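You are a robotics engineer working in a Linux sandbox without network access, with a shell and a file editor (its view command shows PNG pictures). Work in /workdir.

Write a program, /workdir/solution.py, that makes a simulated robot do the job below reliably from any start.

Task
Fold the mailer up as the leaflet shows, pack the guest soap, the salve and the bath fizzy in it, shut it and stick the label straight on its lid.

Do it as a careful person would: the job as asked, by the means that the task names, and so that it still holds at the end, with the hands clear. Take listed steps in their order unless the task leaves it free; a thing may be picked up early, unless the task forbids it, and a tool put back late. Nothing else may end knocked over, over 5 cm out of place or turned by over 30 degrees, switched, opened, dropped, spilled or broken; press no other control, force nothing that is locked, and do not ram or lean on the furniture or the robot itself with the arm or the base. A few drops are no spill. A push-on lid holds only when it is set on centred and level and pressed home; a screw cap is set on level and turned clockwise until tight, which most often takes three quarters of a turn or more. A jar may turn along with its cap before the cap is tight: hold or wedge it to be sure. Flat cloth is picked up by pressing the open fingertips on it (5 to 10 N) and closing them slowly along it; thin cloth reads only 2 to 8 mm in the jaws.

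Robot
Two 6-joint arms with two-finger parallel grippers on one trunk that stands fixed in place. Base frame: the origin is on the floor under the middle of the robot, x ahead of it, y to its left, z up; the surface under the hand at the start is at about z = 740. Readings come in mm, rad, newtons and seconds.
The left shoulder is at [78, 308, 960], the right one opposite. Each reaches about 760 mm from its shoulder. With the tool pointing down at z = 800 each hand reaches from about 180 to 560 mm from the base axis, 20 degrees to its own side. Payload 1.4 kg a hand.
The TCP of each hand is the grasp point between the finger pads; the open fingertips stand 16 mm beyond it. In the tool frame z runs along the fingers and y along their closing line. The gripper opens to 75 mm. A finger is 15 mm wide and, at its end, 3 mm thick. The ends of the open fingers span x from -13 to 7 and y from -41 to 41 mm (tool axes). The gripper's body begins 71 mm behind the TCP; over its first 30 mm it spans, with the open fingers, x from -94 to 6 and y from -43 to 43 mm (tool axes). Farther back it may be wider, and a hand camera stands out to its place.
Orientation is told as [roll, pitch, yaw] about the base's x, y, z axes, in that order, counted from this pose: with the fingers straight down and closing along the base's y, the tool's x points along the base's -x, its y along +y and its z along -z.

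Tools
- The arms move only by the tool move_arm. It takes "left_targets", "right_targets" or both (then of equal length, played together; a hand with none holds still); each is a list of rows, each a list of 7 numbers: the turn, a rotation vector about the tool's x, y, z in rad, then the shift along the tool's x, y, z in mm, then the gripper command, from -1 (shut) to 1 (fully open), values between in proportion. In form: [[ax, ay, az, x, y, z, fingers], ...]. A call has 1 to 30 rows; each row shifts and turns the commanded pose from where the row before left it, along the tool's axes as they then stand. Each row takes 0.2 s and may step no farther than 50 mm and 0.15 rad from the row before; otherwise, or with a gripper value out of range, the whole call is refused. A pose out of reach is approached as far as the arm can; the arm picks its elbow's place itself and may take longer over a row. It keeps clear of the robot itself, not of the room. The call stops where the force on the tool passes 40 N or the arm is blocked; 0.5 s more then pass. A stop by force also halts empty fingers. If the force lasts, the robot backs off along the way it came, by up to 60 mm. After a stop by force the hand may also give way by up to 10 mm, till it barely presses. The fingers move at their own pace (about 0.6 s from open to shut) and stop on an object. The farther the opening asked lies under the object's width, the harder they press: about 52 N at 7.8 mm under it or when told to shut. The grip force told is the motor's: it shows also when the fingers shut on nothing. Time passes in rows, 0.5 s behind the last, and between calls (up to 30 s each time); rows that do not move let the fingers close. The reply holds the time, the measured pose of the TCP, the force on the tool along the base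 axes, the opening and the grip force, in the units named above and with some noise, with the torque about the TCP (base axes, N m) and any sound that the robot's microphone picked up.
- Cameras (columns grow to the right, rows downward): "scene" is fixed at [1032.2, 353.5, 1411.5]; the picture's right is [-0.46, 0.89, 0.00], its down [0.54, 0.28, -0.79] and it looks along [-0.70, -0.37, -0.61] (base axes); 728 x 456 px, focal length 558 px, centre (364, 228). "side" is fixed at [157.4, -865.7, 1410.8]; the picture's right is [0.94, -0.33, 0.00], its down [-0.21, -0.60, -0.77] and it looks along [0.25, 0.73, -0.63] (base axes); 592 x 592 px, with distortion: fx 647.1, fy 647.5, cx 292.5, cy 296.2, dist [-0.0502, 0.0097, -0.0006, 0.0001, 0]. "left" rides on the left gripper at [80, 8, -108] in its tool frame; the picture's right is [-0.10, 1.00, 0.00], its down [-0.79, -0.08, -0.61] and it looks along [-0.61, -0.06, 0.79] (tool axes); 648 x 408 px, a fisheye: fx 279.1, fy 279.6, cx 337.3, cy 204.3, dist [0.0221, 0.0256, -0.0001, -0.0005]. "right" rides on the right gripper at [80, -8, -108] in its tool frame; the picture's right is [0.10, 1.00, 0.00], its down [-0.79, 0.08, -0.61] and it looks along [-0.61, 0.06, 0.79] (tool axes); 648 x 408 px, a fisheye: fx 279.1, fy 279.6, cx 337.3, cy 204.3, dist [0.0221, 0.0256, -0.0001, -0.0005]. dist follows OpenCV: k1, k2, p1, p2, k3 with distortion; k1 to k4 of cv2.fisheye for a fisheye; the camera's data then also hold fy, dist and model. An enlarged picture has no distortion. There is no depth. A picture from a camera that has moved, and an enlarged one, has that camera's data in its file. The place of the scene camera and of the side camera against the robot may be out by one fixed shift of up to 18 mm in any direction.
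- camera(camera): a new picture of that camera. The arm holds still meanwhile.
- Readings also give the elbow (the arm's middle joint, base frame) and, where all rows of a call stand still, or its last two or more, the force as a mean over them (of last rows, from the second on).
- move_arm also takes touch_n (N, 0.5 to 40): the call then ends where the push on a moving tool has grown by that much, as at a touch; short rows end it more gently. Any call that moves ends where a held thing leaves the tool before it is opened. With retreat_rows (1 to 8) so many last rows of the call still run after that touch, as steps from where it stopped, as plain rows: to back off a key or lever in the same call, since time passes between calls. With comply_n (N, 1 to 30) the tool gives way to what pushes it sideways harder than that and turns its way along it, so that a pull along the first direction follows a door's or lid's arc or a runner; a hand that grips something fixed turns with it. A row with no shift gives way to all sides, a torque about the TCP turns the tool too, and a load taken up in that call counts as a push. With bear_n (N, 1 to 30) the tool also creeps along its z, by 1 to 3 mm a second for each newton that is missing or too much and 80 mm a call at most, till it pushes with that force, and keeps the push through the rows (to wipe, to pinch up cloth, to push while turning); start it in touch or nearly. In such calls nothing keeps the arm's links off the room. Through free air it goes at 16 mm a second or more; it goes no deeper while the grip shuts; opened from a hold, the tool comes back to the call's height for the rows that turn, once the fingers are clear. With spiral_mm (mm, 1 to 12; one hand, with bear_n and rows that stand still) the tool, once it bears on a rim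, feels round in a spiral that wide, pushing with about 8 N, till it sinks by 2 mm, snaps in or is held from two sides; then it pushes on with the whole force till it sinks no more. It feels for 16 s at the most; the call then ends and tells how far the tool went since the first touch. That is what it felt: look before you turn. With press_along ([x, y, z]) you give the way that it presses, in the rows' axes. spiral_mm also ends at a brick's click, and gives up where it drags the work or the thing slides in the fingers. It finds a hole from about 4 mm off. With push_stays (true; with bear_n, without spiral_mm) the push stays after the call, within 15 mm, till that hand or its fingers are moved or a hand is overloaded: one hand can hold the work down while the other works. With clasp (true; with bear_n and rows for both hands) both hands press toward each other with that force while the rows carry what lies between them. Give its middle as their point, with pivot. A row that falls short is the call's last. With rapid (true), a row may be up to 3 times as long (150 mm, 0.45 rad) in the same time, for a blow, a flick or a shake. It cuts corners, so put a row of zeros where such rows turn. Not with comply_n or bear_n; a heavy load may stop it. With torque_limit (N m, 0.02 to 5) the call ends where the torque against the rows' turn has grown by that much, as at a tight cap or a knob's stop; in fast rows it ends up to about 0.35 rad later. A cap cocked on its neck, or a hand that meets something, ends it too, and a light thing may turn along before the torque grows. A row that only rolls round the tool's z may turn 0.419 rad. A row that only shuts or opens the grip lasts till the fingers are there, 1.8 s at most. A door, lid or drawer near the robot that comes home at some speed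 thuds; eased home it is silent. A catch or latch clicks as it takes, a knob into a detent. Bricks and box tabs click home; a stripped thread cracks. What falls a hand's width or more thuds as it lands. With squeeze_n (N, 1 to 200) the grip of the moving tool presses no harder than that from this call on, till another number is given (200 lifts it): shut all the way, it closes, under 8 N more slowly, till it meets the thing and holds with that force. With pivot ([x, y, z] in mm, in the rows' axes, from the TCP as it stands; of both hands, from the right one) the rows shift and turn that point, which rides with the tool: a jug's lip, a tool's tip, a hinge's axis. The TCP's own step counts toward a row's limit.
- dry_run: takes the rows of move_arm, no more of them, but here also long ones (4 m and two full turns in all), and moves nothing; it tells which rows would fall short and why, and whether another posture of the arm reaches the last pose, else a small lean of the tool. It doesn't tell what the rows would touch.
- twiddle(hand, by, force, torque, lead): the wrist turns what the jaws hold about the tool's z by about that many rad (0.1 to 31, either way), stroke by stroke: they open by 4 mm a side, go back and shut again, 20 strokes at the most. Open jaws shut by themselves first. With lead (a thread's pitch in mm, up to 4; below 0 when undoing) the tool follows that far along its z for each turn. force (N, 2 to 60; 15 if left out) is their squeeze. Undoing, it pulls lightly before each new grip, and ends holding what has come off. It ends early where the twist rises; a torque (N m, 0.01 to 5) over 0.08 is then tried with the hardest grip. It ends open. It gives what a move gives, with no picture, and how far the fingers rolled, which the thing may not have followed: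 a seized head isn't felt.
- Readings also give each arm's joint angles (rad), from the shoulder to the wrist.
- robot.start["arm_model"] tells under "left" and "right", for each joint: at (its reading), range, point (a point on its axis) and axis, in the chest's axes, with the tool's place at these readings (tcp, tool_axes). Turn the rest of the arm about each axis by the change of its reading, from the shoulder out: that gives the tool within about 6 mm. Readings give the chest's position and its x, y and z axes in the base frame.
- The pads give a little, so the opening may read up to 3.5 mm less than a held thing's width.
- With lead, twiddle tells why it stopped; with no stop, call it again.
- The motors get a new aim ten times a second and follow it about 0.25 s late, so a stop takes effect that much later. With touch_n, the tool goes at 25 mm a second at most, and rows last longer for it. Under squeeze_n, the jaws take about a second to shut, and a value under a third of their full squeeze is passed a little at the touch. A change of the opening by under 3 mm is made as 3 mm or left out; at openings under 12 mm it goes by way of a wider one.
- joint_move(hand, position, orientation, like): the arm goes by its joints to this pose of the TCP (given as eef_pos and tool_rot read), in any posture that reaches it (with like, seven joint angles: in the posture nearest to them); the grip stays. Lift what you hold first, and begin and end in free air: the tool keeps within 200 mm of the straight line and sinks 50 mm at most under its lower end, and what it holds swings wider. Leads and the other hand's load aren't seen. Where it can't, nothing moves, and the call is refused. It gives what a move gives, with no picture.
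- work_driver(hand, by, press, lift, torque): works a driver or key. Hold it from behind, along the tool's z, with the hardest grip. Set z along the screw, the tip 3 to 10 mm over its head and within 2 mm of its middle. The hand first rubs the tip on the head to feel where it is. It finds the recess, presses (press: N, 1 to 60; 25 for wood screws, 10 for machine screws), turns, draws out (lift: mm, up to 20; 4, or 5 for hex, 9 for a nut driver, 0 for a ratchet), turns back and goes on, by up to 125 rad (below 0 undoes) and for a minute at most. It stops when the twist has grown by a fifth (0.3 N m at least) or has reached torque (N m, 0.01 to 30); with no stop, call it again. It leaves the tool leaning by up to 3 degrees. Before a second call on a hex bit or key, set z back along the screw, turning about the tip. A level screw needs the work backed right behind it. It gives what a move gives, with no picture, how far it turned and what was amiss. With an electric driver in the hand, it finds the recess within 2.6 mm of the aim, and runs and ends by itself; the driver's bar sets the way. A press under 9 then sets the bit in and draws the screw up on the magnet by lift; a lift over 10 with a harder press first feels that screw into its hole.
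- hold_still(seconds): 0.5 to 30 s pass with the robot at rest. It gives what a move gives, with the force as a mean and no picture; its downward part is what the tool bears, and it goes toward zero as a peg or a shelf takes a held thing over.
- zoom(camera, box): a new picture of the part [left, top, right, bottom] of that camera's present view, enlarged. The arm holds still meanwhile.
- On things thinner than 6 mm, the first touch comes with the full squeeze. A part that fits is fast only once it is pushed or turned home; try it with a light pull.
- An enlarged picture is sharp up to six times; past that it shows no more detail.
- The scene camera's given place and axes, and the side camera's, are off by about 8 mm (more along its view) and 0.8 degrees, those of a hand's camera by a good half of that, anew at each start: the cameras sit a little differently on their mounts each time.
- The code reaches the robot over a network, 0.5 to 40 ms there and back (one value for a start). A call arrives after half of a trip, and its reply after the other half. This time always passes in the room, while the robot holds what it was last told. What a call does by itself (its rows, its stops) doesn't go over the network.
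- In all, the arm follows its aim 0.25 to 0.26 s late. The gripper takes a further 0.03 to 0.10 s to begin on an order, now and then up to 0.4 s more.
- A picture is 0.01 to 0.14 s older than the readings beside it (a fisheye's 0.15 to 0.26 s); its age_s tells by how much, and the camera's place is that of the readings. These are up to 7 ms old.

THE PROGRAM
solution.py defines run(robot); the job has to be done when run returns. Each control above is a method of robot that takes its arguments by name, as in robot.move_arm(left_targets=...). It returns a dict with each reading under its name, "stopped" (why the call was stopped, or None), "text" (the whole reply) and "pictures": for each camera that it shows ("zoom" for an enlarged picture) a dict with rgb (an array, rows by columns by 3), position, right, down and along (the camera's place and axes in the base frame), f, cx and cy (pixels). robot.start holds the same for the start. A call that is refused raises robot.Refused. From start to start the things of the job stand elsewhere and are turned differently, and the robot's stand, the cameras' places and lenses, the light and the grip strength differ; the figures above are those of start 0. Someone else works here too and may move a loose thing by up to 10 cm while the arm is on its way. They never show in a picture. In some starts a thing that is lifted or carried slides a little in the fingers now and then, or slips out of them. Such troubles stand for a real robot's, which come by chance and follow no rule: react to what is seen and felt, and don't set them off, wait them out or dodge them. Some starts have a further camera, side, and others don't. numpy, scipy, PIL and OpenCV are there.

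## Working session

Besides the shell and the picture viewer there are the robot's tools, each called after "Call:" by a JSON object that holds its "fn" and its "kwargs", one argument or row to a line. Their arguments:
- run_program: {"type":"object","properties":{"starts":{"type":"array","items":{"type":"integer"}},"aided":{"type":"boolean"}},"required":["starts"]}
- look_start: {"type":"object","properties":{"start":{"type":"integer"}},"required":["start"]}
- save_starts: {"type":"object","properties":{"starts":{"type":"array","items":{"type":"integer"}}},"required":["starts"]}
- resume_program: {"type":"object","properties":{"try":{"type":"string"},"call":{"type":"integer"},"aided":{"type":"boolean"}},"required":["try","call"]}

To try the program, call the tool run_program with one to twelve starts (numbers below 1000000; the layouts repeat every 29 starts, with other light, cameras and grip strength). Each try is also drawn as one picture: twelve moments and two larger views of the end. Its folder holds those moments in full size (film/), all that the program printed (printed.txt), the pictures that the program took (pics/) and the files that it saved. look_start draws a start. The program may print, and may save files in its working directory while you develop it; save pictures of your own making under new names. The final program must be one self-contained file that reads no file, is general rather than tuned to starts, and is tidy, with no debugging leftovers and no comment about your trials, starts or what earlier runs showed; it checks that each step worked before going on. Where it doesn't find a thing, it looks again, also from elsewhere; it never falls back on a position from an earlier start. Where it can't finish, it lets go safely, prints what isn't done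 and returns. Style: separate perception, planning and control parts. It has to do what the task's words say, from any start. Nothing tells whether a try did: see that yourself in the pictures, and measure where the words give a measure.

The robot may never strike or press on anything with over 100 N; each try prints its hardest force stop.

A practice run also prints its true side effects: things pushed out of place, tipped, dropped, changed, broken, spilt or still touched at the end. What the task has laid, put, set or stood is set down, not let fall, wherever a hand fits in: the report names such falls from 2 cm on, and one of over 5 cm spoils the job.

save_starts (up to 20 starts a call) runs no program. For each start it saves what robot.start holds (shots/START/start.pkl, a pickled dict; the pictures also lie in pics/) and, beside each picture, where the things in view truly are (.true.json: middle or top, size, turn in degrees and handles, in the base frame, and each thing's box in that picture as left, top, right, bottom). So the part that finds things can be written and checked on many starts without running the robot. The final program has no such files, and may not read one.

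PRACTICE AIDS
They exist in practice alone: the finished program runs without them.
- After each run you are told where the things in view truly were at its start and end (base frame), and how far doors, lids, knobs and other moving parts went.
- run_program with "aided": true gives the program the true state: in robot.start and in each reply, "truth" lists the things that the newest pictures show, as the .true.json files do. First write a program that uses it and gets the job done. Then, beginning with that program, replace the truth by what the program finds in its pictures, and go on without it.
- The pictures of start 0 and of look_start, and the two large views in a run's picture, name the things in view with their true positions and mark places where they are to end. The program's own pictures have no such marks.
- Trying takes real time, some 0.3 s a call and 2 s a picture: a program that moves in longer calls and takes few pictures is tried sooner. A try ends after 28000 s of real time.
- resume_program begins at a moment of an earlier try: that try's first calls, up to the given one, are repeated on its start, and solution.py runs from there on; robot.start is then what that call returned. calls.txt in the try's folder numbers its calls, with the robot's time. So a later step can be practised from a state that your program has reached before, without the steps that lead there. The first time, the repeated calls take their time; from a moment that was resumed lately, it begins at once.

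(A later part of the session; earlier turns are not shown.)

```bash
cd /workdir && sed -n 1,384p src/45_folds.py | sed -n '1,300p'
```

```text
# The strokes below are laid out in the box frame for the right hand; `for_hand` mirrors them.

class Waypoint:
    """Where a hand is to be, how far open, and with what force (N) it is to push there.

    With `finger`, the position is that of the inner face of the finger that lies in that direction.
    """

    def __init__(self, position, heading, lean=(0, 0), opening=0.0, force=(0, 0, 0), finger=None):
        self.pose = grip(position, heading, lean)
        if finger is not None:
            self.pose = self.pose @ pose((0, -np.sign(self.pose[:3, 1] @ finger) * opening / 2, 0))
        self.opening = opening
        self.force = np.array(force, float)

    def but(self, shift=(0, 0, 0), back=0.0, **changes):
        """A copy that is shifted, drawn back along the fingers, or otherwise changed."""
        result = copy.copy(self)
        vars(result).update(changes)
        result.pose = pose(shift) @ result.pose @ pose((0, 0, -back))
        return result

    def against(self, direction, newtons=0.0):
        """A copy whose fingertips' foremost corner in that direction, not their middle, is there."""
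        reach = np.abs(np.asarray(direction) @ self.pose[:3, :2]) @ (TIP_WIDTH / 2, TIP_THICKNESS)
        return self.but(-reach * np.asarray(direction), force=newtons * np.asarray(direction))


def for_hand(hand, stroke):
    if hand == "right":
        return stroke
    flip = np.diag([-1.0, 1.0, 1.0, 1.0])
    return [step.but(pose=flip @ step.pose @ MIRROR, force=flip[:3, :3] @ step.force) for step in stroke]


def placed(frame, stroke):
    return [step.but(pose=frame @ step.pose) for step in stroke]


def pushing_panel(name, spot, angles, heading, lean, newtons=0.0):
    """Shut fingertips on the outer face of a panel, at a spot given as in the flat blank."""
    frame = panel_frames(angles)[name]
    return Waypoint(apply(frame, (*spot, 0)), heading, lean).against(frame[:3, 2], newtons)


def pin_down(spot, heading, lean, against=(0, 0)):
    """A fingertip comes down on the flat card and keeps it from sliding."""
    touch = Waypoint((*spot, CARD), heading, lean).against(DOWN)
    stroke = [touch.but((0, 0, 70)), touch.but((0, 0, 6)), touch.but(force=15 * DOWN)]
    return stroke + any(against) * [touch.but(force=20 * DOWN + 6 * np.array([*against, 0]))]


def plan_pin(room, hand, box, spots, obstacles, against=(0, 0)):
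    """The most upright pin, on the earliest of these spots, that leaves the arm enough room."""
    def merit(choice):
        rank, heading, *lean = choice
        above, low = (box @ step.pose for step in for_hand(hand, pin_down(spots[rank], heading, lean)[:2]))
        angles = joint_angles(hand, low)
        space = min(room.margin(hand, above), room.margin(hand, low), gap_between(arm_balls(hand, angles), obstacles),
                    gap_between(arm_balls(hand, angles, 0.0, 30), obstacles) + 8)
        return min(space, 22) - 0.1 * np.hypot(*lean) - 0.01 * abs(heading) - 2 * rank

    rank, heading, *lean = max(itertools.product(range(len(spots)), range(-90, 31, 15), range(0, 49, 8),
                                                        range(-32, 9, 8)), key=merit)
    return pin_down(spots[rank], heading, lean, against)


def drag(hand, motion, spot, heading, *lean):
    """A fingertip presses on the mailer and takes part in this motion of it over the table."""
    touch = Waypoint(spot, heading, lean).against(DOWN)
    way = place_of(motion) * (SIDE[hand], 1, SIDE[hand]) * DRAG_EXCESS
    poses = [moved(np.eye(4), *share * way) @ touch.pose for share in np.linspace(0, 1, 5)]
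    pull = 12 * (DOWN + 0.5 * unit(poses[-1][:3, 3] - poses[0][:3, 3]))
    end = touch.but(pose=poses[-1])
    return ([touch.but((0, 0, 70)), touch.but((0, 0, 6)), touch.but(force=12 * DOWN)]
            + [touch.but(pose=p, force=pull) for p in poses] + [end.but((0, 0, 6)), end.but((0, 0, 80))])


def plan_drag(room, box, goal):
    """For each hand, its stroke in a drag by both; the farther apart they press, the better the blank turns."""
    def options(hand, spot):
        for heading, *lean in itertools.product(range(-120, 1, 30), (-12, 0, 12, 25), (-25, -10, 8, 24)):
            stroke = drag(hand, inverse(box) @ goal, (*spot, CARD), heading, *lean)
            tips = [box @ step.pose for step in for_hand(hand, stroke[:2] + stroke[-2:])]
            space = min(25, *(min(room.margin(hand, tip, 0.0), tip[0, 3] - room.table_edge) for tip in tips))
            yield (space - np.hypot(*lean) / 10 + spot[0] / 12, stroke,
                   [room.in_the_way(hand, tip, 0.0) for tip in tips[1:3]])

    def best(hand):
        return [option for spot in ((195, 0), (140, 0), (120, 85), (72, 20), (72, 170))
                for option in sorted(options(hand, spot), key=lambda option: -option[0])[:8]]

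    left, right = max(itertools.product(*map(best, HANDS)),
                      key=lambda pair: pair[0][0] + pair[1][0] + min(20, *map(gap_between, pair[0][2], pair[1][2])))
    return {"left": left[1], "right": right[1]}


def bracing_flap(angle, thrust=THRUST, press=0.0):
    """One finger presses against the flap's cut edge, so that friction takes the flap along."""
    along = cosd(angle) * RIGHTWARD - sind(angle) * DOWN
    return Waypoint((87, 172, 0.5) + 48 * along, -90, (11, 0), FORK, press * DOWN - thrust * along, finger=RIGHTWARD)


def brace_flap():
    """The fingertip, firmly on the table, slides up to the flat flap."""
    beside = bracing_flap(0, 0).but((4, 0, 0))
    return [beside.but((0, 0, 60)), beside.but((0, 0, 5)), *3 * [beside.but(force=13 * DOWN)],
            *(bracing_flap(0, thrust, 13) for thrust in (3, 6, 9, THRUST))]


def lift_flap():
    """The strokes that bend the braced flap up, and that let it back."""
    return ([bracing_flap(0, THRUST, press) for press in range(12, 0, -1)] + [*map(bracing_flap, range(0, 46, 9))],
            [bracing_flap(34), bracing_flap(22), bracing_flap(18, 4), bracing_flap(18, -2)])


def scoop_flap():
    """One finger goes in under the bent-up flap."""
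    def fork(x, z, lean):
        return Waypoint((x, 175, z), -90, (lean, 0), FORK, finger=RIGHTWARD)

    return [fork(146, 20, 25), fork(143, 3, 35), fork(124, 3, 38), fork(112, 11, 40), fork(103, 16, 40)]


def holding_flap(wall, flap, slant, opening=0.0, newtons=0.0):
    """Fingers round a lid flap; at no slant they come from the side, at 90 degrees from the tuck."""
    spot = np.array([107, 175, CARD / 2])
    frames = panel_frames({"back": wall, "right flap": flap})
    flat = Waypoint(spot, -90, (90, 0), opening, newtons * frames["back"][:3, 2])
    return flat.but(pose=frames["right flap"] @ turn_about(spot, (0, 0, 1), slant) @ flat.pose)


def swing_lid(start, end, opening=0.0, effort=1 / 36):
    """The hand on the flap goes from one (wall, flap, slant) to another."""
    return [holding_flap(*hold, opening, effort * hold[0]) for hold in np.linspace(start, end, 8)]


def best_hold(room, hand, box, holds):
    """The first of these holds on the flap that leaves the arm enough room, or else most; and that room."""
    return max(((min(16, room.margin(hand, box @ for_hand(hand, [holding_flap(*hold)])[0].pose)), hold)
                for hold in holds), key=lambda option: option[0])


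def plan_heave(room, hand, box, goal, start=0, slants=range(-2, 31, 2)):
    """The holds with which a hand takes the lid, bends it up, lets it rest and, at `goal`, leans it back."""
    def option(wall, slant):
        rest = sprung_back(wall)
        spaces, holds = zip(*(best_hold(room, hand, frame, [(angle, flap, slant) for flap in flaps])
                              for frame, angle, flaps in ((box, start, (50, 57, 65)), (box, wall, (24, 32, 40)),
                                                          (goal, rest, (25, 33)), (goal, rest - 25, (45, 52, 60)),
                                                          (box, wall / 2, (42,)))))
        return min(spaces) + wall / 3 - abs(slant) / 100, holds[:4]

    return max(itertools.starmap(option, itertools.product(range(78, 95, 4), slants)))[1]


def plan_second_heave(room, hand, box):
    """The holds with which a hand takes the half-raised lid, bends it over, and flattens the flap again."""
    for least, wall, last, slant, flap in itertools.product((10, 0), range(116, 90, -4), range(76, 89, 4),
                                                            range(22, 51, 4), (24, 32, 40)):
        start, bent, slack = (56, flap, slant), (wall, -7, slant), (last, -13, slant)
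        stroke = for_hand(hand, leave_flap(slack) + swing_lid(bent, slack) + swing_lid(start, bent))
        if all(room.margin(hand, box @ step.pose) > least for step in stroke):
            return start, bent, slack
    raise Failure("the back wall can't be bent over here")


def regrip_flap(hold):
    """The hand turns wide open, or its lower finger would bear the lid and drag it along."""
    return [holding_flap(*hold, opening).but((-opening / 3, 0, 0)) for opening in (51, 51, 34, 17, 0, 0)]


def retake_flap(hold, flap):
    """The hand comes steeply to a flap that stands at this angle, and so keeps off what is beside the mailer."""
    pinch = holding_flap(*hold)
    around = pinch.but((holding_flap(hold[0], flap, hold[2]).pose - pinch.pose)[:3, 3], opening=52)
    return [around.but(back=50), around, pinch]


def leave_flap(hold):
    return [holding_flap(hold[0], 0, hold[2], 50).but(back=back) for back in (0, 45)]


def catch_front_wall():
    """One finger presses the raised wall down to a known height, the other goes in under its edge."""
    def fork(y, z, opening, lean=25):
        return Waypoint((66, y, z), 0, (10, -lean), opening, finger=FORWARD)

    return [fork(-124, 85, 65), fork(-126, 17, 48), fork(-100, 12, 44), fork(-96, 17, 24), fork(-82, 32, 8),
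            fork(-74, 38, 0)]


def holding_front(angle, radius=36.0, opening=0.0, x=60.0, slant=34.0):
    """Fingers that pinch the front wall from above, their tips `radius` from its crease."""
    spot = np.array([x, -56.5 - radius, CARD / 2])
    flat = Waypoint(spot, 0, (0, -90), opening)
    return flat.but(pose=panel_frames({"front": angle})["front"] @ turn_about(spot, (0, 0, 1), slant) @ flat.pose)


def anchor_front_wall(angle):
    """The half-raised wall is held down on the table, by a hand that leans away from the lid."""
    return holding_front(angle, 42, 0, 66, 14).but(force=4 * DOWN)


def pushing_front_ear(wall, ear):
    heading, *lean = (np.interp(ear, (-25, 142), ends) for ends in ((-45, 0), (30, 16), (-5, 0)))
    return pushing_panel("right front ear", (133, -84), {"front": wall, "right front ear": ear}, heading, lean,
                         max(ear, 0) / 75)


def pushing_back_ear(wall, ear, name="right back ear", spot=(134, 89)):
    heading, *lean = (np.interp(ear, (-25, 50, 142), values) for values in
                      ((-95, -78, -10 - 1.3 * wall), (38, 38, 46), (30 - 0.4 * wall, -30, -30)))
    return pushing_panel(name, spot, {"back": wall, name: ear}, heading, lean, max(ear, 0) / 75)


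def pushing_flap(wall, flap):
    step = pushing_back_ear(wall, flap, "right flap", (124, 178))
    return step.but(force=3.5 * step.force)


def fold_ear(name, wall, degrees):
    """The stroke that pushes a wall's ear or the lid's flap round, and the one that leaves it."""
    push = functools.partial({"front": pushing_front_ear, "back": pushing_back_ear, "lid": pushing_flap}[name], wall)
    approach = [(25, -15, 60)] if name == "front" else [(45, 0, 60), (25, 0, 5)]
    slack = sprung_back(degrees) - 25
    clear = push(slack).but((0, 0, 25), back=30)
    return ([*map(push(-25).but, approach), *map(push, np.linspace(-25, degrees, 9))],
            [*map(push, np.linspace(degrees, slack, 4)), clear, clear.but((30, 0, 50))])


def bridging_ears(wall, newtons=0.0, more=0.0):
    """The rear finger's slanting edge lies on the back ear's; with the wall up the other lies on the front ear's.

    By bearing higher up on the ear's edge, the finger stands the wall up by `more` degrees.
    """
    ear = panel_frames({"back": wall + more, "right back ear": 90})["right back ear"]
    spot = apply(ear, (138 - more, 101 + 0.55 * more, CARD / 2))
    step = Waypoint(spot - (0, 4, 0), -180, (47, 0), 24, newtons * DOWN, finger=-FORWARD)
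    return step.but(pose=step.pose @ pose((22, 0, 15)))


def stand_back_wall(wall, more=0.0):
    """The fingers follow the back ear down and forward, till they bear on both ears."""
    touch = bridging_ears(wall - more, 0, more)
    return [touch.but((20, 0, 40)), touch.but((0, 0, 5))] + [
        bridging_ears(*step, more) for step in (*np.linspace((wall - more, 4), (87, 9), 5), (87, 16))]


def holding_ears(opening=0.0):
    """Fingers that pinch the ends of both ears."""
    return Waypoint((95, 4, 6), -90, (0, -28), opening)


def take_ears():
    return [holding_ears(56).but(back=60), holding_ears(56), holding_ears(8), holding_ears()]


def inner_wall(outer, bend):
    return panel_frames({"right outer": outer, "right top": bend / 2, "right inner": bend / 2})["right inner"]


def holding_wing(outer, bend, opening=0.0, more_slant=0.0):
    """Fingers that pinch the wing's free end; the hand slants to the front, or it would catch on the lid."""
    flat = Waypoint((200, -10, CARD / 2), -90, (90, 0), opening)
    return flat.but(pose=inner_wall(outer, bend) @ turn_about(flat.pose[:3, 3], DOWN, 27 + more_slant) @ flat.pose,
                    force=-RIGHTWARD * outer / 30)


def scoop_wing():
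    """One finger goes in under the wing's bent-up end."""
    def fork(x, z, lean):
        return Waypoint((x, 0, z), -90, (lean, 0), FORK, finger=RIGHTWARD)

    return [fork(230, 60, 28), fork(230, 12, 28), fork(204, 9, 34), fork(197, 16, 38),
            holding_wing(12, 42, 14), holding_wing(12, 42)]


def raise_wing(more_slant=0.0):
    return [holding_wing(*hold) for hold in np.linspace((12, 42, 0, 0), (92, 8, 0, more_slant), 7)]


def leave_wing():
    slack = holding_wing(56, 18).but(force=np.zeros(3))
    return [holding_wing(74, 14), slack, slack.but(opening=20), slack.but(back=32, opening=20)]


def roll_wing():
    """The inner finger pushes the wing up and over, till it stands between the fingers like a roof."""
    def lead(outer, bend, lean, opening, reach=35):
        return Waypoint(apply(inner_wall(outer, bend), (163 + reach, -22, 0)), -90, (lean, -21), opening,
                        finger=-RIGHTWARD)

    return [lead(35, 15, 20, 0, 74), lead(35, 15, 25, 0), lead(53, 22, 25, 30), lead(72, 45, 25, 55),
            lead(82, 70, 28, 58), lead(82, 100, 28, 58), lead(84, 108, 26, 48),
            lead(89, 120, 18, 40, 36), lead(90, 140, 5, 33, 39)]


def roll_wing_again():
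    """The outer finger stands up a wing that has sprung open, and the roll goes on from there."""
```

View /workdir/runs/110_start126/p01_fail.png

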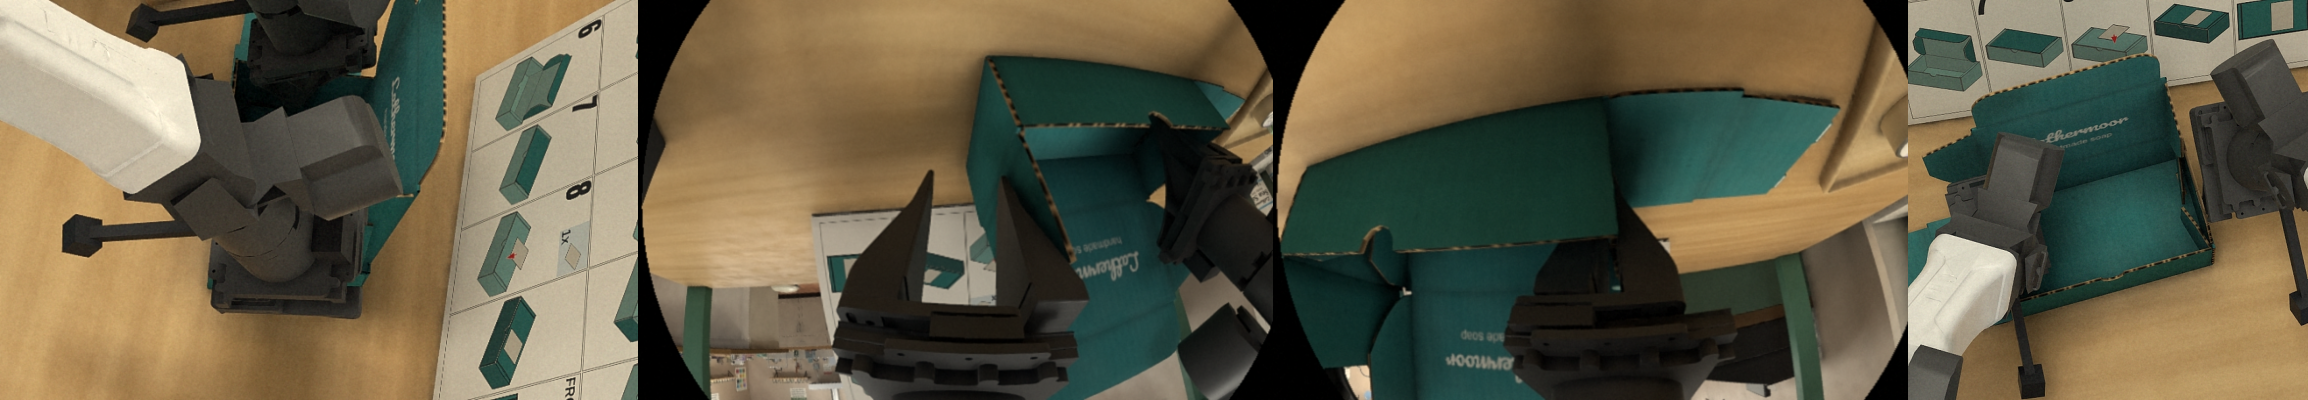

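```bash
cd /workdir && sed -n 300,384p src/45_folds.py; cat src/50_control.py; sed -n '255,258p' runs/110_start126/calls.txt | cut -c1-300
```

```text
    """The outer finger stands up a wing that has sprung open, and the roll goes on from there."""
    rest = roll_wing()[5:]
    return [rest[0].but((42, 0, 60)), rest[0].but((42, 0, 6)), *rest]


def squeeze_wing(lift):
    """The fingers close the roof into a double wall, and rise so that its tabs don't drag on the floor."""
    steps = [Waypoint((x, -22, z), -90, (lean, -21), opening, finger=-RIGHTWARD).but((0, 0, lift * (z - 20) / 4))
             for x, z, lean, opening in ((74, 20, -2, 29), (80, 22, -1, 22), (86, 24, 1, 15), (90, 24, 2, DOUBLE_WALL))]
    return steps + [steps[-1].but(opening=3)]


def holding_side(newtons=0.0):
    """Fingers that pinch a double wall and push it down."""
    return Waypoint((94.5, -22, 22), -90, (0, -21), 0.0, newtons * DOWN)


def take_side():
    around = holding_side().but(opening=30)
    return [around.but((0, 0, 70)), around, holding_side()]


def pressing_side(newtons):
    """Shut fingertips come down on top of a double wall."""
    touch = Waypoint((93, -18, 62), -70, (1, -19))
    return [touch.but((0, 0, 35)), touch.but((0, 0, 5)), touch.but(force=newtons * DOWN)]


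def holding_tuck(lid, tuck, slant, radius=12.0, opening=0.0):
    """Fingers that pinch the tuck, their tips `radius` from its crease: below zero they clamp the lid, too."""
    spot = np.array([32, 223 + radius, CARD / 2])
    flat = Waypoint(spot, 0, (0, 90), opening)
    frame = panel_frames({"back": 89, "lid": lid, "tuck": tuck})["tuck"]
    return flat.but(pose=frame @ turn_about(spot, DOWN, slant) @ flat.pose)


def clamp_tuck():
    around = holding_tuck(0, 0, 22, -12, 40)
    return [around.but(back=75), around, around.but(opening=0.0), around.but(opening=0.0, force=5 * DOWN)]


def straddling_tuck(lid, tuck, opening, lean):
    """The front finger is on the tuck, the other one behind the lid."""
    frame = panel_frames({"back": 89, "lid": lid, "tuck": tuck})["tuck"]
    return Waypoint(apply(frame, (36, 265, 0)), 0, (15, lean), opening, finger=FORWARD)


def with_lid(angle, stroke):
    """A stroke that is laid out for the upright lid, for one that is lowered by this angle."""
    return placed(turn_about((0, 56.5, 59.3), RIGHTWARD, angle), stroke)


def square_flap(angle):
    """Fingers pinch a folded flap from the front, below the tuck's way, and so set it to this angle."""
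    around = holding_flap(89, angle, 15, 30).but((0, -8, -22))
    return [around.but(back=55), around, around.but(opening=0.0)]


def roll_tuck():
    """The front finger pushes the half-bent tuck round, till tuck and lid stand between the fingers like a roof."""
    steps = [straddling_tuck(*step) for step in ((0, 44, 50, -28), (2, 70, 60, -24), (3, 100, 60, -18),
                                                 (3, 125, 55, -10), (3, 150, 35, -7))]
    return [steps[0].but((0, 8, 12), back=15), *steps]


def pressing_lid(lid, radius, opening=0.0, lean=0.0, newtons=0.0):
    """The rear finger is on the lid, `radius` from its hinge."""
    spot = apply(panel_frames({"back": 89, "lid": lid})["lid"], (30, 114.3 + radius, 0))
    return Waypoint(spot, 0, (12, lean), opening, newtons * DOWN, finger=-FORWARD)


def lower_lid():
    """The lid is swung down by that roof, and the tuck let go only once it is inside the front wall."""
    swing = [with_lid(angle, roll_tuck())[-1].but(force=3 * DOWN) for angle in (12, 28, 42)]
    return swing + [pressing_lid(*step) for step in (
        (62, 72, 32, -48, 3), (78, 72, 32, -46, 5), (79, 74, 33, -30, 5), (79, 76, 38, -14, 5), (80, 78, 52, 0, 5),
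        (91, 80, 64, 0, 6), (91, 80, 64, 0, 22))]


def press_lid(angle):
    """Shut fingertips press the lid home near its front edge."""
    touch = pressing_lid(angle, 92)
    return [touch.but((0, 0, 45)), touch.but((0, 0, 5)), pressing_lid(91, 95, newtons=4), pressing_lid(91, 95, newtons=22)]


# ======================================================================================
# Control
# ======================================================================================

def read_tip(reply, hand):
    """A hand's fingertip pose as its motors tell it."""
    roll, pitch, yaw = reply[f"{hand}_tool_rot"]
    axes = (rotation((0, 0, yaw)) @ rotation((0, pitch, 0)) @ rotation((roll, 0, 0))
            @ np.diag([-1.0, 1.0, -1.0]))
    return pose(reply[f"{hand}_eef_pos"], axes) @ pose(TIP_FROM_TCP)


class Rig:
    """Moves the hands to true poses and takes pictures whose cameras stand at true poses."""

    ROW_SECONDS, ROWS_PER_CALL = 0.2, 30

    def __init__(self, robot):
        self.robot = robot
        self.readings = {k: v for k, v in robot.start.items() if k != "pictures"}
        self.lenses = {name: View(picture) for name, picture in robot.start["pictures"].items()}
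        self.fixed = {name: np.eye(4) for name in self.lenses if name not in HANDS}
        self.gains = {name: white_balance(view) for name, view in self.lenses.items()}
        self.clicked = False
        self.unsure = set()
        self.command = {hand: self.read(hand) for hand in HANDS}
        self.opening = {hand: FULL_GAP for hand in HANDS}
        self.models = {hand: ArmModel(hand, inverse(self.read(hand)) @ self.lenses[hand].pose)
                       for hand in HANDS}

    def read(self, hand):
        return read_tip(self.readings, hand)

    def tip(self, hand):
        return self.models[hand].true_pose(self.read(hand))

    def aim(self, hand):
        return self.models[hand].true_pose(self.command[hand])

    def gap(self, hand):
        return self.readings[f"{hand}_finger_gap"]

    def force(self, hand):
        return np.array(self.readings[f"{hand}_contact_force"])

    def note(self, reply):
        self.readings.update({k: v for k, v in reply.items() if k != "pictures"})
        self.clicked |= bool(re.search("^heard.*click", reply["text"], re.MULTILINE))
        return reply["stopped"]

    def camera_pose(self, camera):
        if camera in HANDS:
            return self.models[camera].camera_on(self.tip(camera))
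        return self.fixed[camera] @ self.lenses[camera].pose

    def look(self, camera, points=None):
        """A new picture; with points, an enlarged one that just holds them."""
        lens = self.lenses[camera]
        told = self.read(camera) @ self.models[camera].mount if camera in HANDS else lens.pose
        true = self.camera_pose(camera)
        if points is None:
            view = View(self.robot.camera(camera=camera)["pictures"][camera])
        else:
            pixels = lens.pixels(apply(lens.pose @ inverse(true), points))
            low = np.clip(pixels.min(0), 0, lens.size - 24)
            high = np.clip(pixels.max(0), low + 24, lens.size)
            box = [int(v) for v in (*low, *high)]
            view = View(self.robot.zoom(camera=camera, box=box)["pictures"]["zoom"])
        view.pose = true @ inverse(told) @ view.pose
        view.rgb = (view.rgb * self.gains[camera]).astype(np.float32)
        return view

    def wait(self, seconds=0.5):
        self.note(self.robot.hold_still(seconds=seconds))

    def aim_anew(self, hand):
        """Rows are relative, and a stop leaves it unknown to what; so the aim is then given outright."""
        axes = self.command[hand][:3, :3] @ np.diag([-1.0, 1.0, -1.0])
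        angles = np.r_[np.arctan2(axes[2, 1], axes[2, 2]), -np.arcsin(axes[2, 0]), np.arctan2(axes[1, 0], axes[0, 0])]
        with contextlib.suppress(self.robot.Refused):
            if not self.note(self.robot.joint_move(hand=hand, position=apply(self.command[hand], -TIP_FROM_TCP).tolist(),
                                                   orientation=angles.tolist(), like=self.readings[f"{hand}_joint angles"])):
                self.unsure.remove(hand)

    def move(self, paths, speed=150.0, **options):
        """Play a list of (true pose, opening) for one hand or both."""
        aims = subdivide({hand: [(self.aim(hand), self.opening[hand])] + path for hand, path in paths.items()},
                         speed * self.ROW_SECONDS, 0.13)
        aims = {hand: [(within_reach(hand, self.models[hand].read_pose(tip)), opening) for tip, opening in rows]
                for hand, rows in aims.items()}
        for _ in range(10):
            aims = subdivide({hand: [(self.command[hand], self.opening[hand])] + rows for hand, rows in aims.items()},
                             46, 0.145)
            done = self.play({hand: rows[:self.ROWS_PER_CALL] for hand, rows in aims.items()}, **options)
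            aims = {hand: rows[done:] for hand, rows in aims.items()}
            if not any(aims.values()):
                return
        raise Blocked("an arm can't get to its pose")

    def play(self, aims, **options):
        """One call of move_arm through these (read pose, opening) rows; returns how many it got through."""
        targets = {}
        for hand in sorted(self.unsure):
            self.aim_anew(hand)
        for hand, rows in aims.items():
            tcps = [tip @ pose(-TIP_FROM_TCP) for tip, _ in [(self.command[hand], None)] + rows]
            steps = [inverse(a) @ b for a, b in zip(tcps, tcps[1:])]
            targets[f"{hand}_targets"] = [
                [*rotation_vector(step[:3, :3]).tolist(), *step[:3, 3].tolist(),
                 float(np.clip(2 * opening / FULL_GAP - 1, -1, 1))]
                for step, (_, opening) in zip(steps, rows)]
        stopped = self.note(self.robot.move_arm(**targets, **options))
        cut_short = [int(row) for row in re.findall(r"\brow (\d+)", self.readings["text"])]
        done = max(cut_short, default=len(rows))
        for hand, rows in aims.items():
            self.command[hand], self.opening[hand] = rows[done - 1]
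        for hand in HANDS:
            short = f"{hand} hand out of reach" in self.readings["text"]
            if short and separation(self.command[hand], self.read(hand))[0] > 20:
                stopped = stopped or "out of reach"
            if short or stopped and (hand in aims or f"{hand} hand" in stopped):
                self.unsure.add(hand)
                self.command[hand] = self.read(hand)
        if stopped and "left the tool" not in stopped:
            raise Blocked(f"an arm was held up ({stopped})")
        return done


def subdivide(paths, *longest):
    """Rows that lead along paths of (pose, opening) in step, none longer than these mm and rad."""
    rows = {hand: [] for hand in paths}
    for index in range(1, max(map(len, paths.values()))):
        legs = {hand: (path + index * path[-1:])[index - 1:index + 1] for hand, path in paths.items()}
        spans = np.array([separation(start[0], end[0]) for start, end in legs.values()])
        count = max(1, int(np.ceil((spans / longest).max())))
        for hand, ((start, was), (end, opening)) in legs.items():
            rows[hand] += [(blend(start, end, share), was + share * (opening - was))
                           for share in np.arange(1, count + 1) / count]
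    return rows


255 420.5 s camera
256 420.5 s zoom
257 426.3 s move_arm
258 426.4 s zoom
```

```bash
cd /workdir && ./lg.sh 110 126 raise_walls fold_left_ears | grep -a "rf=\|lid=\|plan_"; cat vw.py | head -70
```

```text
    plan_place walls 282,-65,-81 (-47) -> 377,-51,-89 (13) 2.7s
    plan_heave ['0,65,12', '90,32,12', '51,33,12', '26,45,12']
#121 take_flap R(104,169,31) F(6,-1,0) g40.3 | rf=35 
#123 take_flap R(97,173,21) F(1,11,4) g2.2 | rf=64 
#128 heave R(107,47,118) F(1,2,2) g2.2 | rf=33 back=84 lid=4 | off 1,-3,-1
#130 heave R(104,119,100) F(-2,-6,-1) g2.2 | back=52 lid=-2 
#134 carry R(104,121,101) F(1,3,0) g2.2 | lid=1 back=49 | off 0,-3,1 z1 tilt1
    plan_heave ['51,50,12', '86,40,12', '49,33,12', '24,45,12']
#136 catch_wall R(102,157,77) F(0,-11,1) g2.2 | rf=42 lid=0 back=40 | off 0,7,-1 z19 tilt13
#143 catch_wall L(-67,-76,35) F(4,3,-1) g7.2 R(104,126,98) F(0,5,-2) g2.2 | rf=33 front=44 lid=4 back=53 | off -1,0,0 z8 tilt7
    plan_second_heave ((56, 24, 46), (116, -7, 46), (80, -13, 46))
#145 set_walls R(106,118,103) F(1,8,1) g2.2 | rf=36 lid=5 | off -11,6,6 z7 tilt7
#147 set_walls R(112,8,107) F(4,5,0) g2.2 | rf=22 front=50 lo=2 | off -15,-1,5 z9 tilt5
#149 set_walls R(114,81,114) F(0,-9,-1) g2.2 | rf=12 front=47 lid=3 | off -13,1,4 z8 tilt5
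#151 set_walls R(140,84,151) F(0,3,1) g50.0 | front=56 rf=29 back=60 lid=1 | off -7,-6,1 z5 tilt5
    plan_place ears 369,-47,-90 (10) -> 363,-56,-89 (24) 4.9s
#197   observe press_ears right 366,-59,-88 moved 0,-1,0 back=50(49) lid=1(0)  
import sys; sys.path.insert(0,'/workdir')
from lib import *
import lib,pickle,glob,time
np.set_printoptions(suppress=True, linewidth=170, precision=1)
def load(d,want=''):
    out=[]
    with open(d+'/views.pkl','rb') as f:
        while True:
            try: x=pickle.load(f)
            except EOFError: return out
            if want in x['tag']:
                v=View.__new__(View); v.__dict__.update(x); v.rgb=cv2.imdecode(x['rgb'],1).astype(np.float32); out.append(v)
def montage(ims,cols,w=480,name='/workdir/tmp/m.png'):
    ims=[cv2.resize(np.clip(i,0,255).astype(np.uint8),(w,int(i.shape[0]*w/i.shape[1])),interpolation=cv2.INTER_AREA) for i in ims]; h=max(i.shape[0] for i in ims)
    ims=[np.pad(i,((0,h-i.shape[0]),(0,0),(0,0))) for i in ims]; ims+=[ims[0]*0]*(-len(ims)%cols)
    cv2.imwrite(name,np.vstack([np.hstack(ims[i:i+cols]) for i in range(0,len(ims),cols)])[:,:,::-1])
def tr(V,name):
    for v in V:
        for t in v.truth:
            if t['name']==name: return np.array([*t['centre'][:2],t['yaw']])
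import io
class Up(pickle.Unpickler):
    def persistent_load(s,n): return getattr(lib,n)
def ck(path): return Up(io.BytesIO(pickle.load(open(path,'rb'))['blob'])).load()
L=pickle.load(open('/workdir/tmp/layouts.pkl','rb'))
def start_views(s):
    V={c:View(p) for c,p in pickle.load(open(f'/workdir/shots/{s}/start.pkl','rb'))['pictures'].items()}
    for v in V.values(): v.rgb=v.rgb*white_balance(v)
    return V
def true_room(s):
    l=L[s]; r=Room(); G={n:on_table(*p[:2],y)@pose((0,0,5)) for n,(p,y) in l['goods'].items()}
    r.set_leaflet(l['leaflet']); r.blocks|={n:(G[n],0,GOODS[n]) for n in G}; r.furnish(l['label']@pose((0,0,75)),G); r.table_edge=apply(l['box'],mailer_points({}))[:,0].min()-10; r.goods=G; return r
SHORT={'front wall':'front','back wall':'back','lid':'lid'}
def tname(n):
    n=n.replace('mailer ','')
    return SHORT.get(n,n.replace('wall top','top').replace(' wall','').replace('lid wing','flap').replace('lid ','').replace('tuck flap','tuck'))
def abbr(n): return ''.join(w[0] for w in n.split()) if ' ' in n else n
def observations(d):
    """lazy list of observations: dict(n,hand,names,tag,raw views)"""
    out={}
    with open(d+'/views.pkl','rb') as f:
        while True:
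            try: x=pickle.load(f)
            except EOFError: break
            if x['obs']: out.setdefault(x['obs'][0],[]).append(x)
    return out
def decode(xs):
    V={}
    for x in xs:
        v=View.__new__(View); v.__dict__.update(x); v.rgb=(cv2.imdecode(x['rgb'],1)*x['gain']).astype(np.float32); V[x['cam']]=v
    return V
def true_state(V):
    v0=list(V.values())[0]
    T={t['name']:t for v in V.values() for t in v.truth}; m=T.get('mailer')
    P={tname(n):t for n,t in T.items() if 'now' in t}; A={n:t['now'] for n,t in P.items()}|{'pitch':m['tilt']}; B=on_table(*m['centre'][:2],m['yaw'])
    for w in('front','back'):
        ears=[n for n in P if n.endswith(w+' ear') or w=='back' and 'flap' in n]
        if w not in P and ears:
            def err(a):
                fr=panel_frames(v0.angles|A|{w:a}); return sum(np.linalg.norm(apply(B@fr[n],[*(PANELS[n].outline.min(0)+PANELS[n].outline.max(0))/2,1.5])-P[n]['centre'])**2 for n in ears)
            A[w]=float(min(np.arange(0,140),key=err))
    return v0.gauge@B,A
def wire(v,box,angles,col=(255,0,0),im=None):
    im=np.clip(v.rgb,0,255).astype(np.uint8).copy() if im is None else im; fr=panel_frames(angles)
    for n,p in PANELS.items(): cv2.polylines(im,[np.round(16*v.pixels(apply(box@fr[n],rim(p.outline,1.5)))).astype(np.int32)],True,col,1,cv2.LINE_AA,4)
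    return im
def why(room,hand,tip,opening=None):
    a=joint_angles(hand,tip); e=2*np.degrees(np.r_[a-JOINT_LOW,JOINT_HIGH-a]); C={f'J{e.argmin()%6+1}{"-+"[e.argmin()//6]}':e.min(),'reach':10+spare_reach(a)}
    B=arm_balls(hand,a); d=B[:,2]-TABLE_Z-B[:,3]; C[f'table{d.argmin()}']=d.min()
    for n,(f,m,h) in room.blocks.items():
```

```bash
cd /workdir && cat > tmp/u1.py <<'E'
import re,glob
for d in sorted(glob.glob('/workdir/runs/*_start*')):
    r=int(d.split('/')[-1][:3])
    if r<100: continue
    try: L=open(d+'/log.txt',errors='ignore').read().split('\n')
    except: continue
    A={};out=[];off=''
    for l in L:
        if 'observe' not in l:
            for k,v in re.findall(r'\b(\w+)=(-?\d+)',l): A[k]=int(v)
        if ' set_walls R' in l:
            out.append(A.get('rf'))
            if len(out)==1: off=l.split('off')[-1]
        if '===== fold_right_ears' in l: break
    if out: print(d[14:],out,off,end=' ; ')
E
./py tmp/u1.py | sed 's/_start/:/g; s/, /,/g; s/ z[0-9]* tilt/ t/g'
```

```text
Traceback (most recent call last):
  File "/workdir/tmp/u1.py", line 3, in <module>
    r=int(d.split('/')[-1][:3])
ValueError: invalid literal for int() with base 10: '00R'
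```

```bash
cd /workdir && sed -i "s#runs/\*_start#runs/1??_start#" tmp/u1.py && ./py tmp/u1.py | sed 's/_start/:/g; s/, /,/g; s/ z[0-9]* tilt/ t/g'
```

```text
100:63 [25,-2,-11,3]  -6,-2,2 t7 ; 100:64 [26,-3,-12,6]  -13,3,1 t4 ; 100:65 [26,-3,-11,4]  -5,-1,2 t8 ; 100:66 [22,22,22,22]  -12,23,5 t10 ; 100:67 [26,-5,-12,2]  -7,0,2 t8 ; 100:68 [26,-2,-11,4]  -10,-1,3 t7 ; 100:69 [26,-4,-11,7]  -5,5,2 t8 ; 100:70 [25,-4,-11,4]  -5,-0,2 t8 ; 100:71 [26,-4,-11,2]  -7,2,3 t8 ; 100:72 [25,-4,-12,3]  -3,2,2 t8 ; 100:73 [27,-2,-12,5]  -9,-1,4 t6 ; 100:74 [25,-4,-10,6]  -6,0,3 t7 ; 102:66 [22]  -12,24,4 t10 ; 103:66 [23,26,24]  -13,20,7 t7 ; 104:66 [27,30]  -11,6,5 t4 ; 105:66 [27,8,-5,7]  -6,8,4 t5 ; 106:100 [26,-5,-12,4]  -7,0,3 t7 ; 106:65 [28,-3,-11,4]  -8,-1,5 t7 ; 106:75 [26,-6,-12,3]  -2,-6,0 t6 ; 106:76 [24,-4,-12,2]  -14,-8,0 t5 ; 106:77 [27,-5,-12,5]  -7,3,3 t7 ; 106:87 [30,-8,-12,2]  -4,-5,-1 t5 ; 106:88 [28,-3,-11,4]  -8,3,4 t6 ; 106:89 [31,-6,-13,1]  -2,-4,0 t7 ; 106:90 [24,-8,-13,3]  -1,-7,0 t8 ; 106:91 [25,-5,-12,2]  -0,-1,2 t8 ; 106:93 [36,25,-3,-11,6]  -8,4,3 t8 ; 106:95 [33,0,-8,4]  -14,5,3 t7 ; 107:101 [23,-6,-13,2]  -10,-10,0 t5 ; 107:102 [26,-4,-13,3]  -7,3,3 t7 ; 107:103 [25,-5,-12,4]  -3,-0,2 t7 ; 107:104 [25,-4,-11,4]  -11,-5,2 t4 ; 107:105 [26,-5,-12,1]  -4,-1,1 t7 ; 107:106 [29,-3,-12,5]  -8,3,5 t7 ; 107:92 [30,-2,-10,4]  -12,2,5 t7 ; 107:96 [25,-7,-13,2]  0,1,1 t6 ; 107:97 [25,-4,-12,5]  -6,-4,1 t7 ; 107:98 [26,-6,-13,5]  -2,2,1 t7 ; 107:99 [26,-5,-13,2]  -6,2,2 t8 ; 109:101 [26,-6,-13,2]  0,1,2 t7 ; 109:116 [25,-6,-14,5]  -7,3,2 t7 ; 109:117 [26,-5,-13,4]  -7,12,3 t4 ; 109:118 [24,-7,-13,4]  -5,-8,0 t4 ; 109:119 [24,-6,-13,1]  1,-2,1 t7 ; 109:120 [25,-6,-13,2]  2,-1,0 t8 ; 109:121 [25,-7,-12,2]  4,-4,1 t8 ; 109:122 [28,-4,-11,5]  -14,1,4 t6 ; 109:123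 [25,-5,-12,3]  -5,-2,4 t7 ; 109:124 [33,-5,-13,4]  -5,4,2 t7 ; 109:94 [26,-5,-13,3]  0,1,2 t5 ; 109:97 [36,35,1,-8,11]  -7,3,2 t7 ; 110:123 [25,-4,-11,3]  -2,-5,2 t6 ; 110:125 [25,-6,-13,2]  -1,-0,2 t8 ; 110:126 [36,22,12,29]  -11,6,6 t7 ; 110:127 [26,-5,-13,6]  -3,3,2 t7 ; 110:128 [33,11,1,15]  -11,4,5 t7 ; 110:129 [26,-1,-9,7]  -11,-3,3 t6 ; 110:130 [25,-6,-12,2]  -1,-0,1 t7 ; 110:131 [26,-6,-13,3]  -5,-0,3 t6 ; 110:132 [23,-7,-13,2]  -1,-5,-0 t6 ; 110:133 [24,-4,-11,3]  -13,-8,1 t4 ; 110:134 [26,-4,-11,4]  -10,2,3 t7 ; 110:135 [26,-2,-11,8]  -13,-7,1 t4 ; 
```

```bash
cd /workdir && ./lg.sh 110 131 fold_left_ears | tail -16; grep -a "!!" runs/110_start131/log.txt | cut -c1-250
```

```text
#254   observe fold_ears left 351,-119,-88 moved 0,0,0 back=86(87)  
#255 fold_ears L(-74,26,36) F(-4,-3,4) g0.0 | lbe=128 lfe=79 | off -1,0,1
#256 held L(-74,26,36) F(-3,-4,3) g0.0 R(70,-2,48) F(-1,1,10) g23.1 | off -1,0,1
#257 fold_ears L(-172,17,131) F(3,2,1) g0.0 | off -1,0,1
#264 fold_left_ears L(-97,3,9) F(4,2,3) g2.2 | lfe=89 lbe=89 | off -1,1,1
#266 fold_left_ears R(98,-2,104) F(-1,0,-4) g23.7 | rfe=94 | off -1,0,1
===== fold_right_side call 267
    plan_place right side 350,-119,-88 (5) -> 382,-101,-74 (25) 2.4s
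#268 carry L(-96,3,11) F(1,0,-3) g2.2 | off -1,0,1 z2 tilt0
#269 carry L(-97,2,8) F(-6,-3,4) g1.7 | front=56 back=74 | off -1,-2,-1
#275   observe check_walls right 380,-102,-75 moved 0,-2,0 back=73(74)  
#276 raise_side L(-97,7,8) F(5,1,0) g1.8 | lbe=65 lfe=76 | off 13,46,24 z3 tilt1
#277 raise_side R(188,-2,20) F(-2,-5,2) g40.2 | off 13,46,24 z3 tilt1
#278 raise_side R(180,-13,46) F(-2,-2,0) g0.0 L(-90,10,11) F(-5,-1,3) g1.8 | lbe=71 | off 17,46,21 z3 tilt1
FAILED fold_right_side the right wing was missed
#279 at L(-90,10,11) F(-5,-1,3) g1.8 R(180,-13,46) F(-1,-1,0) g0.0 | off 17,46,21 z3 tilt1
```

```bash
cd /workdir && for d in runs/09[1-9]_start* runs/1??_start*; do grep -a -A1 "left the tool" $d/log.txt | grep -av "left the tool\|^--" | sed "s#^#${d:5} #" | cut -c1-130; done | sed 's/_start/:/' | awk '{print $1,$2,$4,$5,$7}'
```

```text
091:18 #295 roll_side R(92,-21,26) g15.2
091:18 #334 roll_side L(-87,-18,24) g20.5
091:18 #337 roll_side L(-94,-19,25) g9.8
091:19 #275 roll_side R(84,-18,24) g22.2
091:19 #278 roll_side R(93,-21,24) g10.1
091:19 #319 roll_side L(-86,-19,25) g22.2
091:19 find_goods fizzy': '562,315,0', soap':
091:19 #547 shut_lid R(33,-42,55) g48.0
091:29 #276 roll_side R(87,-20,24) g21.3
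091:29 #322 roll_side L(-92,-20,24) g15.4
091:40 #259 roll_side R(86,-20,24) g22.2
091:40 #262 roll_side R(93,-22,24) g10.2
091:43 #261 roll_side R(85,-21,22) g21.9
091:43 #263 roll_side R(94,-23,24) g15.4
091:43 #302 roll_side L(-86,-22,24) g22.3
091:43 #492 shut_lid R(34,-41,55) g48.3
091:44 #291 roll_side R(85,-20,24) g21.6
091:44 #294 roll_side R(92,-20,25) g9.5
091:44 #336 roll_side L(-89,-20,25) g13.7
091:44 #338 roll_side L(-92,-21,24) g10.4
091:44 #340 roll_side L(-94,-20,24) g8.9
093:19 #275 roll_side R(89,-18,24) g13.7
093:19 #316 roll_side L(-89,-18,27) g13.7
093:29 #282 roll_side R(94,-22,23) g11.2
093:29 #284 roll_side R(96,-21,24) g8.8
093:29 #328 roll_side L(-92,-19,27) g14.1
093:29 find_goods fizzy': '539,131,0', soap':
093:29 #543 shut_lid R(35,-42,56) g48.2
093:31 #289 roll_side R(90,-21,22) g14.3
093:31 #332 roll_side L(-88,-18,27) g13.6
093:31 #336 roll_side L(-93,-22,24) g10.1
093:31 find_goods fizzy': '464,178,0', '391,145,0'}
093:31 find_goods fizzy': '464,179,0', '408,130,0'}
093:31 #585 shut_lid R(32,-41,58) g47.7
093:32 #262 roll_side R(92,-19,25) g15.5
093:32 #303 roll_side L(-93,-16,27) g9.4
093:34 #282 roll_side R(91,-18,24) g13.1
093:34 #284 roll_side R(94,-19,24) g13.8
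093:34 #324 roll_side L(-87,-19,26) g21.1
093:34 #327 roll_side L(-92,-20,25) g12.5
093:34 #513 shut_lid R(34,-40,56) g48.3
093:38 #275 roll_side R(92,-23,23) g15.2
093:44 #288 roll_side R(85,-20,22) g21.8
093:44 #291 roll_side R(91,-21,24) g12.3
093:44 #293 roll_side R(94,-20,24) g9.1
093:44 #354 roll_side L(-92,-18,26) g9.7
093:45 #274 roll_side R(85,-19,24) g22.3
093:45 #277 roll_side R(93,-20,24) g9.9
093:45 #321 roll_side L(-94,-24,29) g12.0
093:46 #281 roll_side R(91,-20,24) g15.5
095:30 #278 roll_side R(86,-19,24) g22.0
095:30 #281 roll_side R(93,-21,24) g10.0
095:30 #319 roll_side L(-84,-18,24) g26.2
095:35 #284 roll_side R(91,-19,26) g16.3
095:35 #286 roll_side R(97,-20,26) g8.7
095:35 #332 roll_side L(-90,-24,26) g13.6
095:35 #334 roll_side L(-95,-24,27) g9.4
095:36 #272 roll_side R(90,-18,25) g15.9
095:36 #274 roll_side R(92,-19,24) g12.9
095:36 #327 roll_side L(-98,-23,34) g3.0
095:37 #278 roll_side R(88,-17,23) g14.8
095:37 #319 roll_side L(-91,-19,24) g14.9
095:37 #321 roll_side L(-95,-19,24) g8.6
095:37 #512 shut_lid R(36,-49,55) g63.5
095:39 #302 roll_side L(-86,-18,26) g22.8
095:42 #299 roll_side R(84,-20,25) g19.4
095:42 #308 roll_side R(95,-23,27) g12.6
095:42 #310 roll_side R(97,-22,27) g8.8
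095:42 #348 roll_side L(-91,-19,25) g15.4
095:42 #350 roll_side L(-93,-18,25) g13.1
095:48 #276 roll_side R(90,-18,25) g14.0
095:48 #316 roll_side L(-89,-17,25) g15.2
095:58 #285 roll_side R(92,-21,23) g15.5
095:60 #308 roll_side R(89,-21,24) g13.7
095:60 #310 roll_side R(95,-21,24) g9.1
095:60 #350 roll_side L(-86,-18,26) g22.2
095:61 #280 roll_side R(93,-18,25) g10.8
095:61 #282 roll_side R(94,-19,24) g9.0
095:62 #319 roll_side L(-85,-16,26) g22.5
098:36 #314 roll_side L(-92,-18,28) g14.7
098:36 #316 roll_side L(-96,-18,27) g8.4
100:63 #282 roll_side R(94,-20,23) g9.6
100:64 #319 roll_side L(-88,-17,24) g21.2
100:65 #285 roll_side R(91,-19,25) g14.4
100:65 #328 roll_side L(-93,-20,27) g15.3
100:65 #330 roll_side L(-94,-19,27) g13.2
100:67 #361 roll_side L(-93,-17,24) g13.4
100:68 #312 roll_side L(-88,-17,25) g21.7
100:69 #264 roll_side R(86,-17,22) g21.8
100:69 #313 roll_side L(-97,-23,28) g15.4
100:69 find_goods fizzy': '431,271,0', '478,272,0'}
100:69 find_goods fizzy': '421,272,0', '481,270,0'}
100:70 #328 roll_side L(-94,-19,22) g9.1
100:70 #511 shut_lid R(33,-49,55) g63.6
100:71 #315 roll_side R(93,-22,26) g9.4
100:71 #317 roll_side R(95,-21,26) g8.8
100:73 #309 roll_side R(90,-20,25) g16.2
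100:73 #355 roll_side L(-95,-19,26) g8.7
100:74 #340 roll_side R(85,-18,27) g21.1
100:74 #575 shut_lid R(34,-48,55) g64.4
106:100 #282 roll_side R(85,-18,22) g19.0
106:100 #284 roll_side R(89,-20,25) g15.5
106:100 #324 roll_side L(-86,-20,24) g22.2
106:65 #284 roll_side R(86,-19,24) g21.0
106:65 #286 roll_side R(92,-21,24) g15.3
106:65 #329 roll_side L(-94,-21,28) g9.6
106:75 #306 roll_side R(90,-21,24) g15.3
106:75 #308 roll_side R(93,-21,24) g19.4
106:75 #348 roll_side L(-88,-19,25) g22.1
106:75 #350 roll_side L(-91,-19,26) g14.3
106:75 #352 roll_side L(-95,-19,26) g8.7
106:76 #346 roll_side L(-96,-19,26) g10.6
106:76 #348 roll_side L(-96,-20,26) g8.9
106:77 #334 roll_side L(-83,-20,23) g19.9
106:87 #286 roll_side R(90,-20,23) g15.6
106:87 #288 roll_side R(96,-21,23) g8.6
106:88 #295 roll_side R(86,-19,25) g22.5
106:88 #343 roll_side L(-92,-20,28) g13.3
106:88 #345 roll_side L(-95,-21,26) g9.0
106:89 #312 roll_side R(91,-22,24) g13.7
106:89 #314 roll_side R(97,-21,24) g8.6
106:89 #363 roll_side L(-90,-20,29) g15.8
106:90 #289 roll_side R(92,-20,26) g10.4
106:90 #328 roll_side L(-85,-16,26) g22.2
106:90 #518 shut_lid R(33,-48,55) g63.6
106:91 #264 roll_side R(93,-21,25) g14.7
106:93 #322 roll_side R(90,-18,25) g14.0
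106:93 #324 roll_side R(92,-18,26) g12.7
106:93 #326 roll_side R(93,-19,25) g9.2
106:93 #386 roll_side L(-94,-22,25) g11.3
106:93 #388 roll_side L(-95,-22,24) g8.9
106:95 find_goods fizzy': '435,378,0', '370,322,0'}
107:102 #358 roll_side L(-88,-19,23) g22.2
107:102 #360 roll_side L(-92,-19,24) g15.6
107:103 #279 roll_side R(85,-18,25) g22.6
107:103 #282 roll_side R(91,-18,25) g10.8
107:104 #290 roll_side R(87,-18,24) g22.1
107:104 #293 roll_side R(92,-19,25) g9.7
107:104 #334 roll_side L(-90,-17,24) g14.5
107:105 #363 roll_side L(-99,-24,28) g8.7
107:106 #277 roll_side R(92,-20,23) g14.7
107:106 #318 roll_side L(-93,-21,26) g9.4
107:92 #287 roll_side R(86,-20,24) g20.7
107:92 #290 roll_side R(92,-20,24) g10.2
107:96 #320 roll_side L(-84,-20,23) g19.4
107:96 #323 roll_side L(-93,-21,24) g10.8
107:96 #325 roll_side L(-95,-21,24) g8.9
107:97 #265 roll_side R(92,-18,25) g10.4
107:98 #305 roll_side L(-84,-18,23) g19.8
107:98 #308 roll_side L(-96,-20,24) g8.8
107:98 #310 roll_side L(-97,-20,24) g8.8
107:99 #309 roll_side L(-89,-17,26) g14.8
108:95 gap 0.0 [('guest [357.0,
109:101 #272 roll_side R(95,-20,22) g10.1
109:116 #301 roll_side R(86,-18,21) g21.8
109:116 #303 roll_side R(94,-21,24) g8.7
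109:116 #305 roll_side R(93,-21,23) g9.7
109:117 #288 roll_side R(95,-21,25) g8.7
109:117 #327 roll_side L(-86,-20,25) g19.8
109:117 #330 roll_side L(-91,-19,25) g10.5
109:118 #286 roll_side R(84,-18,23) g22.4
109:118 #288 roll_side R(93,-20,24) g15.4
109:119 #261 roll_side R(91,-17,24) g13.6
109:119 #263 roll_side R(94,-21,24) g10.1
109:119 #303 roll_side L(-86,-23,24) g20.6
109:119 #305 roll_side L(-90,-22,24) g15.4
109:119 #307 roll_side L(-92,-22,24) g10.8
109:120 #325 roll_side L(-85,-19,24) g19.3
109:120 #328 roll_side L(-93,-19,24) g9.9
109:121 #290 roll_side R(87,-17,22) g14.3
109:122 #292 roll_side R(87,-17,23) g21.3
109:123 #283 roll_side R(93,-19,25) g8.6
109:123 #325 roll_side L(-94,-22,25) g9.4
109:124 #277 roll_side R(86,-18,24) g22.6
109:124 #279 roll_side R(89,-18,24) g16.3
109:124 #281 roll_side R(94,-20,24) g13.1
109:94 #272 roll_side R(94,-23,25) g9.4
109:94 #274 roll_side R(96,-21,25) g8.6
109:94 #313 roll_side L(-90,-18,28) g15.1
109:94 #517 shut_lid R(32,-50,55) g64.1
109:97 #336 roll_side R(93,-20,25) g9.6
109:97 find_goods fizzy': '434,366,0', soap':
110:123 #273 roll_side R(87,-18,24) g21.2
110:123 #276 roll_side R(93,-19,24) g11.2
110:123 #278 roll_side R(95,-20,24) g8.6
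110:123 #338 roll_side L(-95,-22,26) g10.4
110:125 #298 roll_side R(84,-20,23) g26.1
110:125 #341 roll_side L(-94,-18,26) g9.8
110:125 #538 shut_lid R(33,-50,55) g64.0
110:127 #261 roll_side R(92,-19,25) g15.3
110:127 #301 roll_side L(-93,-19,25) g10.5
110:128 #327 roll_side L(-86,-17,26) g19.2
110:128 #329 roll_side L(-90,-17,26) g17.3
110:129 #275 roll_side R(90,-20,25) g14.0
110:129 #277 roll_side R(93,-20,25) g9.0
110:129 #318 roll_side L(-93,-21,26) g10.8
110:130 #260 roll_side R(90,-20,23) g14.6
110:130 #305 roll_side L(-94,-20,25) g9.5
110:132 #301 roll_side R(85,-19,26) g19.0
110:132 #342 roll_side L(-86,-18,23) g22.1
110:133 #282 roll_side R(83,-18,24) g22.4
110:133 #285 roll_side R(91,-20,24) g10.4
110:133 find_goods fizzy': '266,275,0', '258,226,0'}
110:133 find_goods fizzy': '264,278,0', '256,228,0'}
110:134 #335 roll_side L(-86,-19,26) g20.4
110:135 #293 roll_side R(93,-19,25) g15.1
110:135 #334 roll_side L(-84,-19,25) g22.5
110:135 #337 roll_side L(-89,-17,26) g12.4
```

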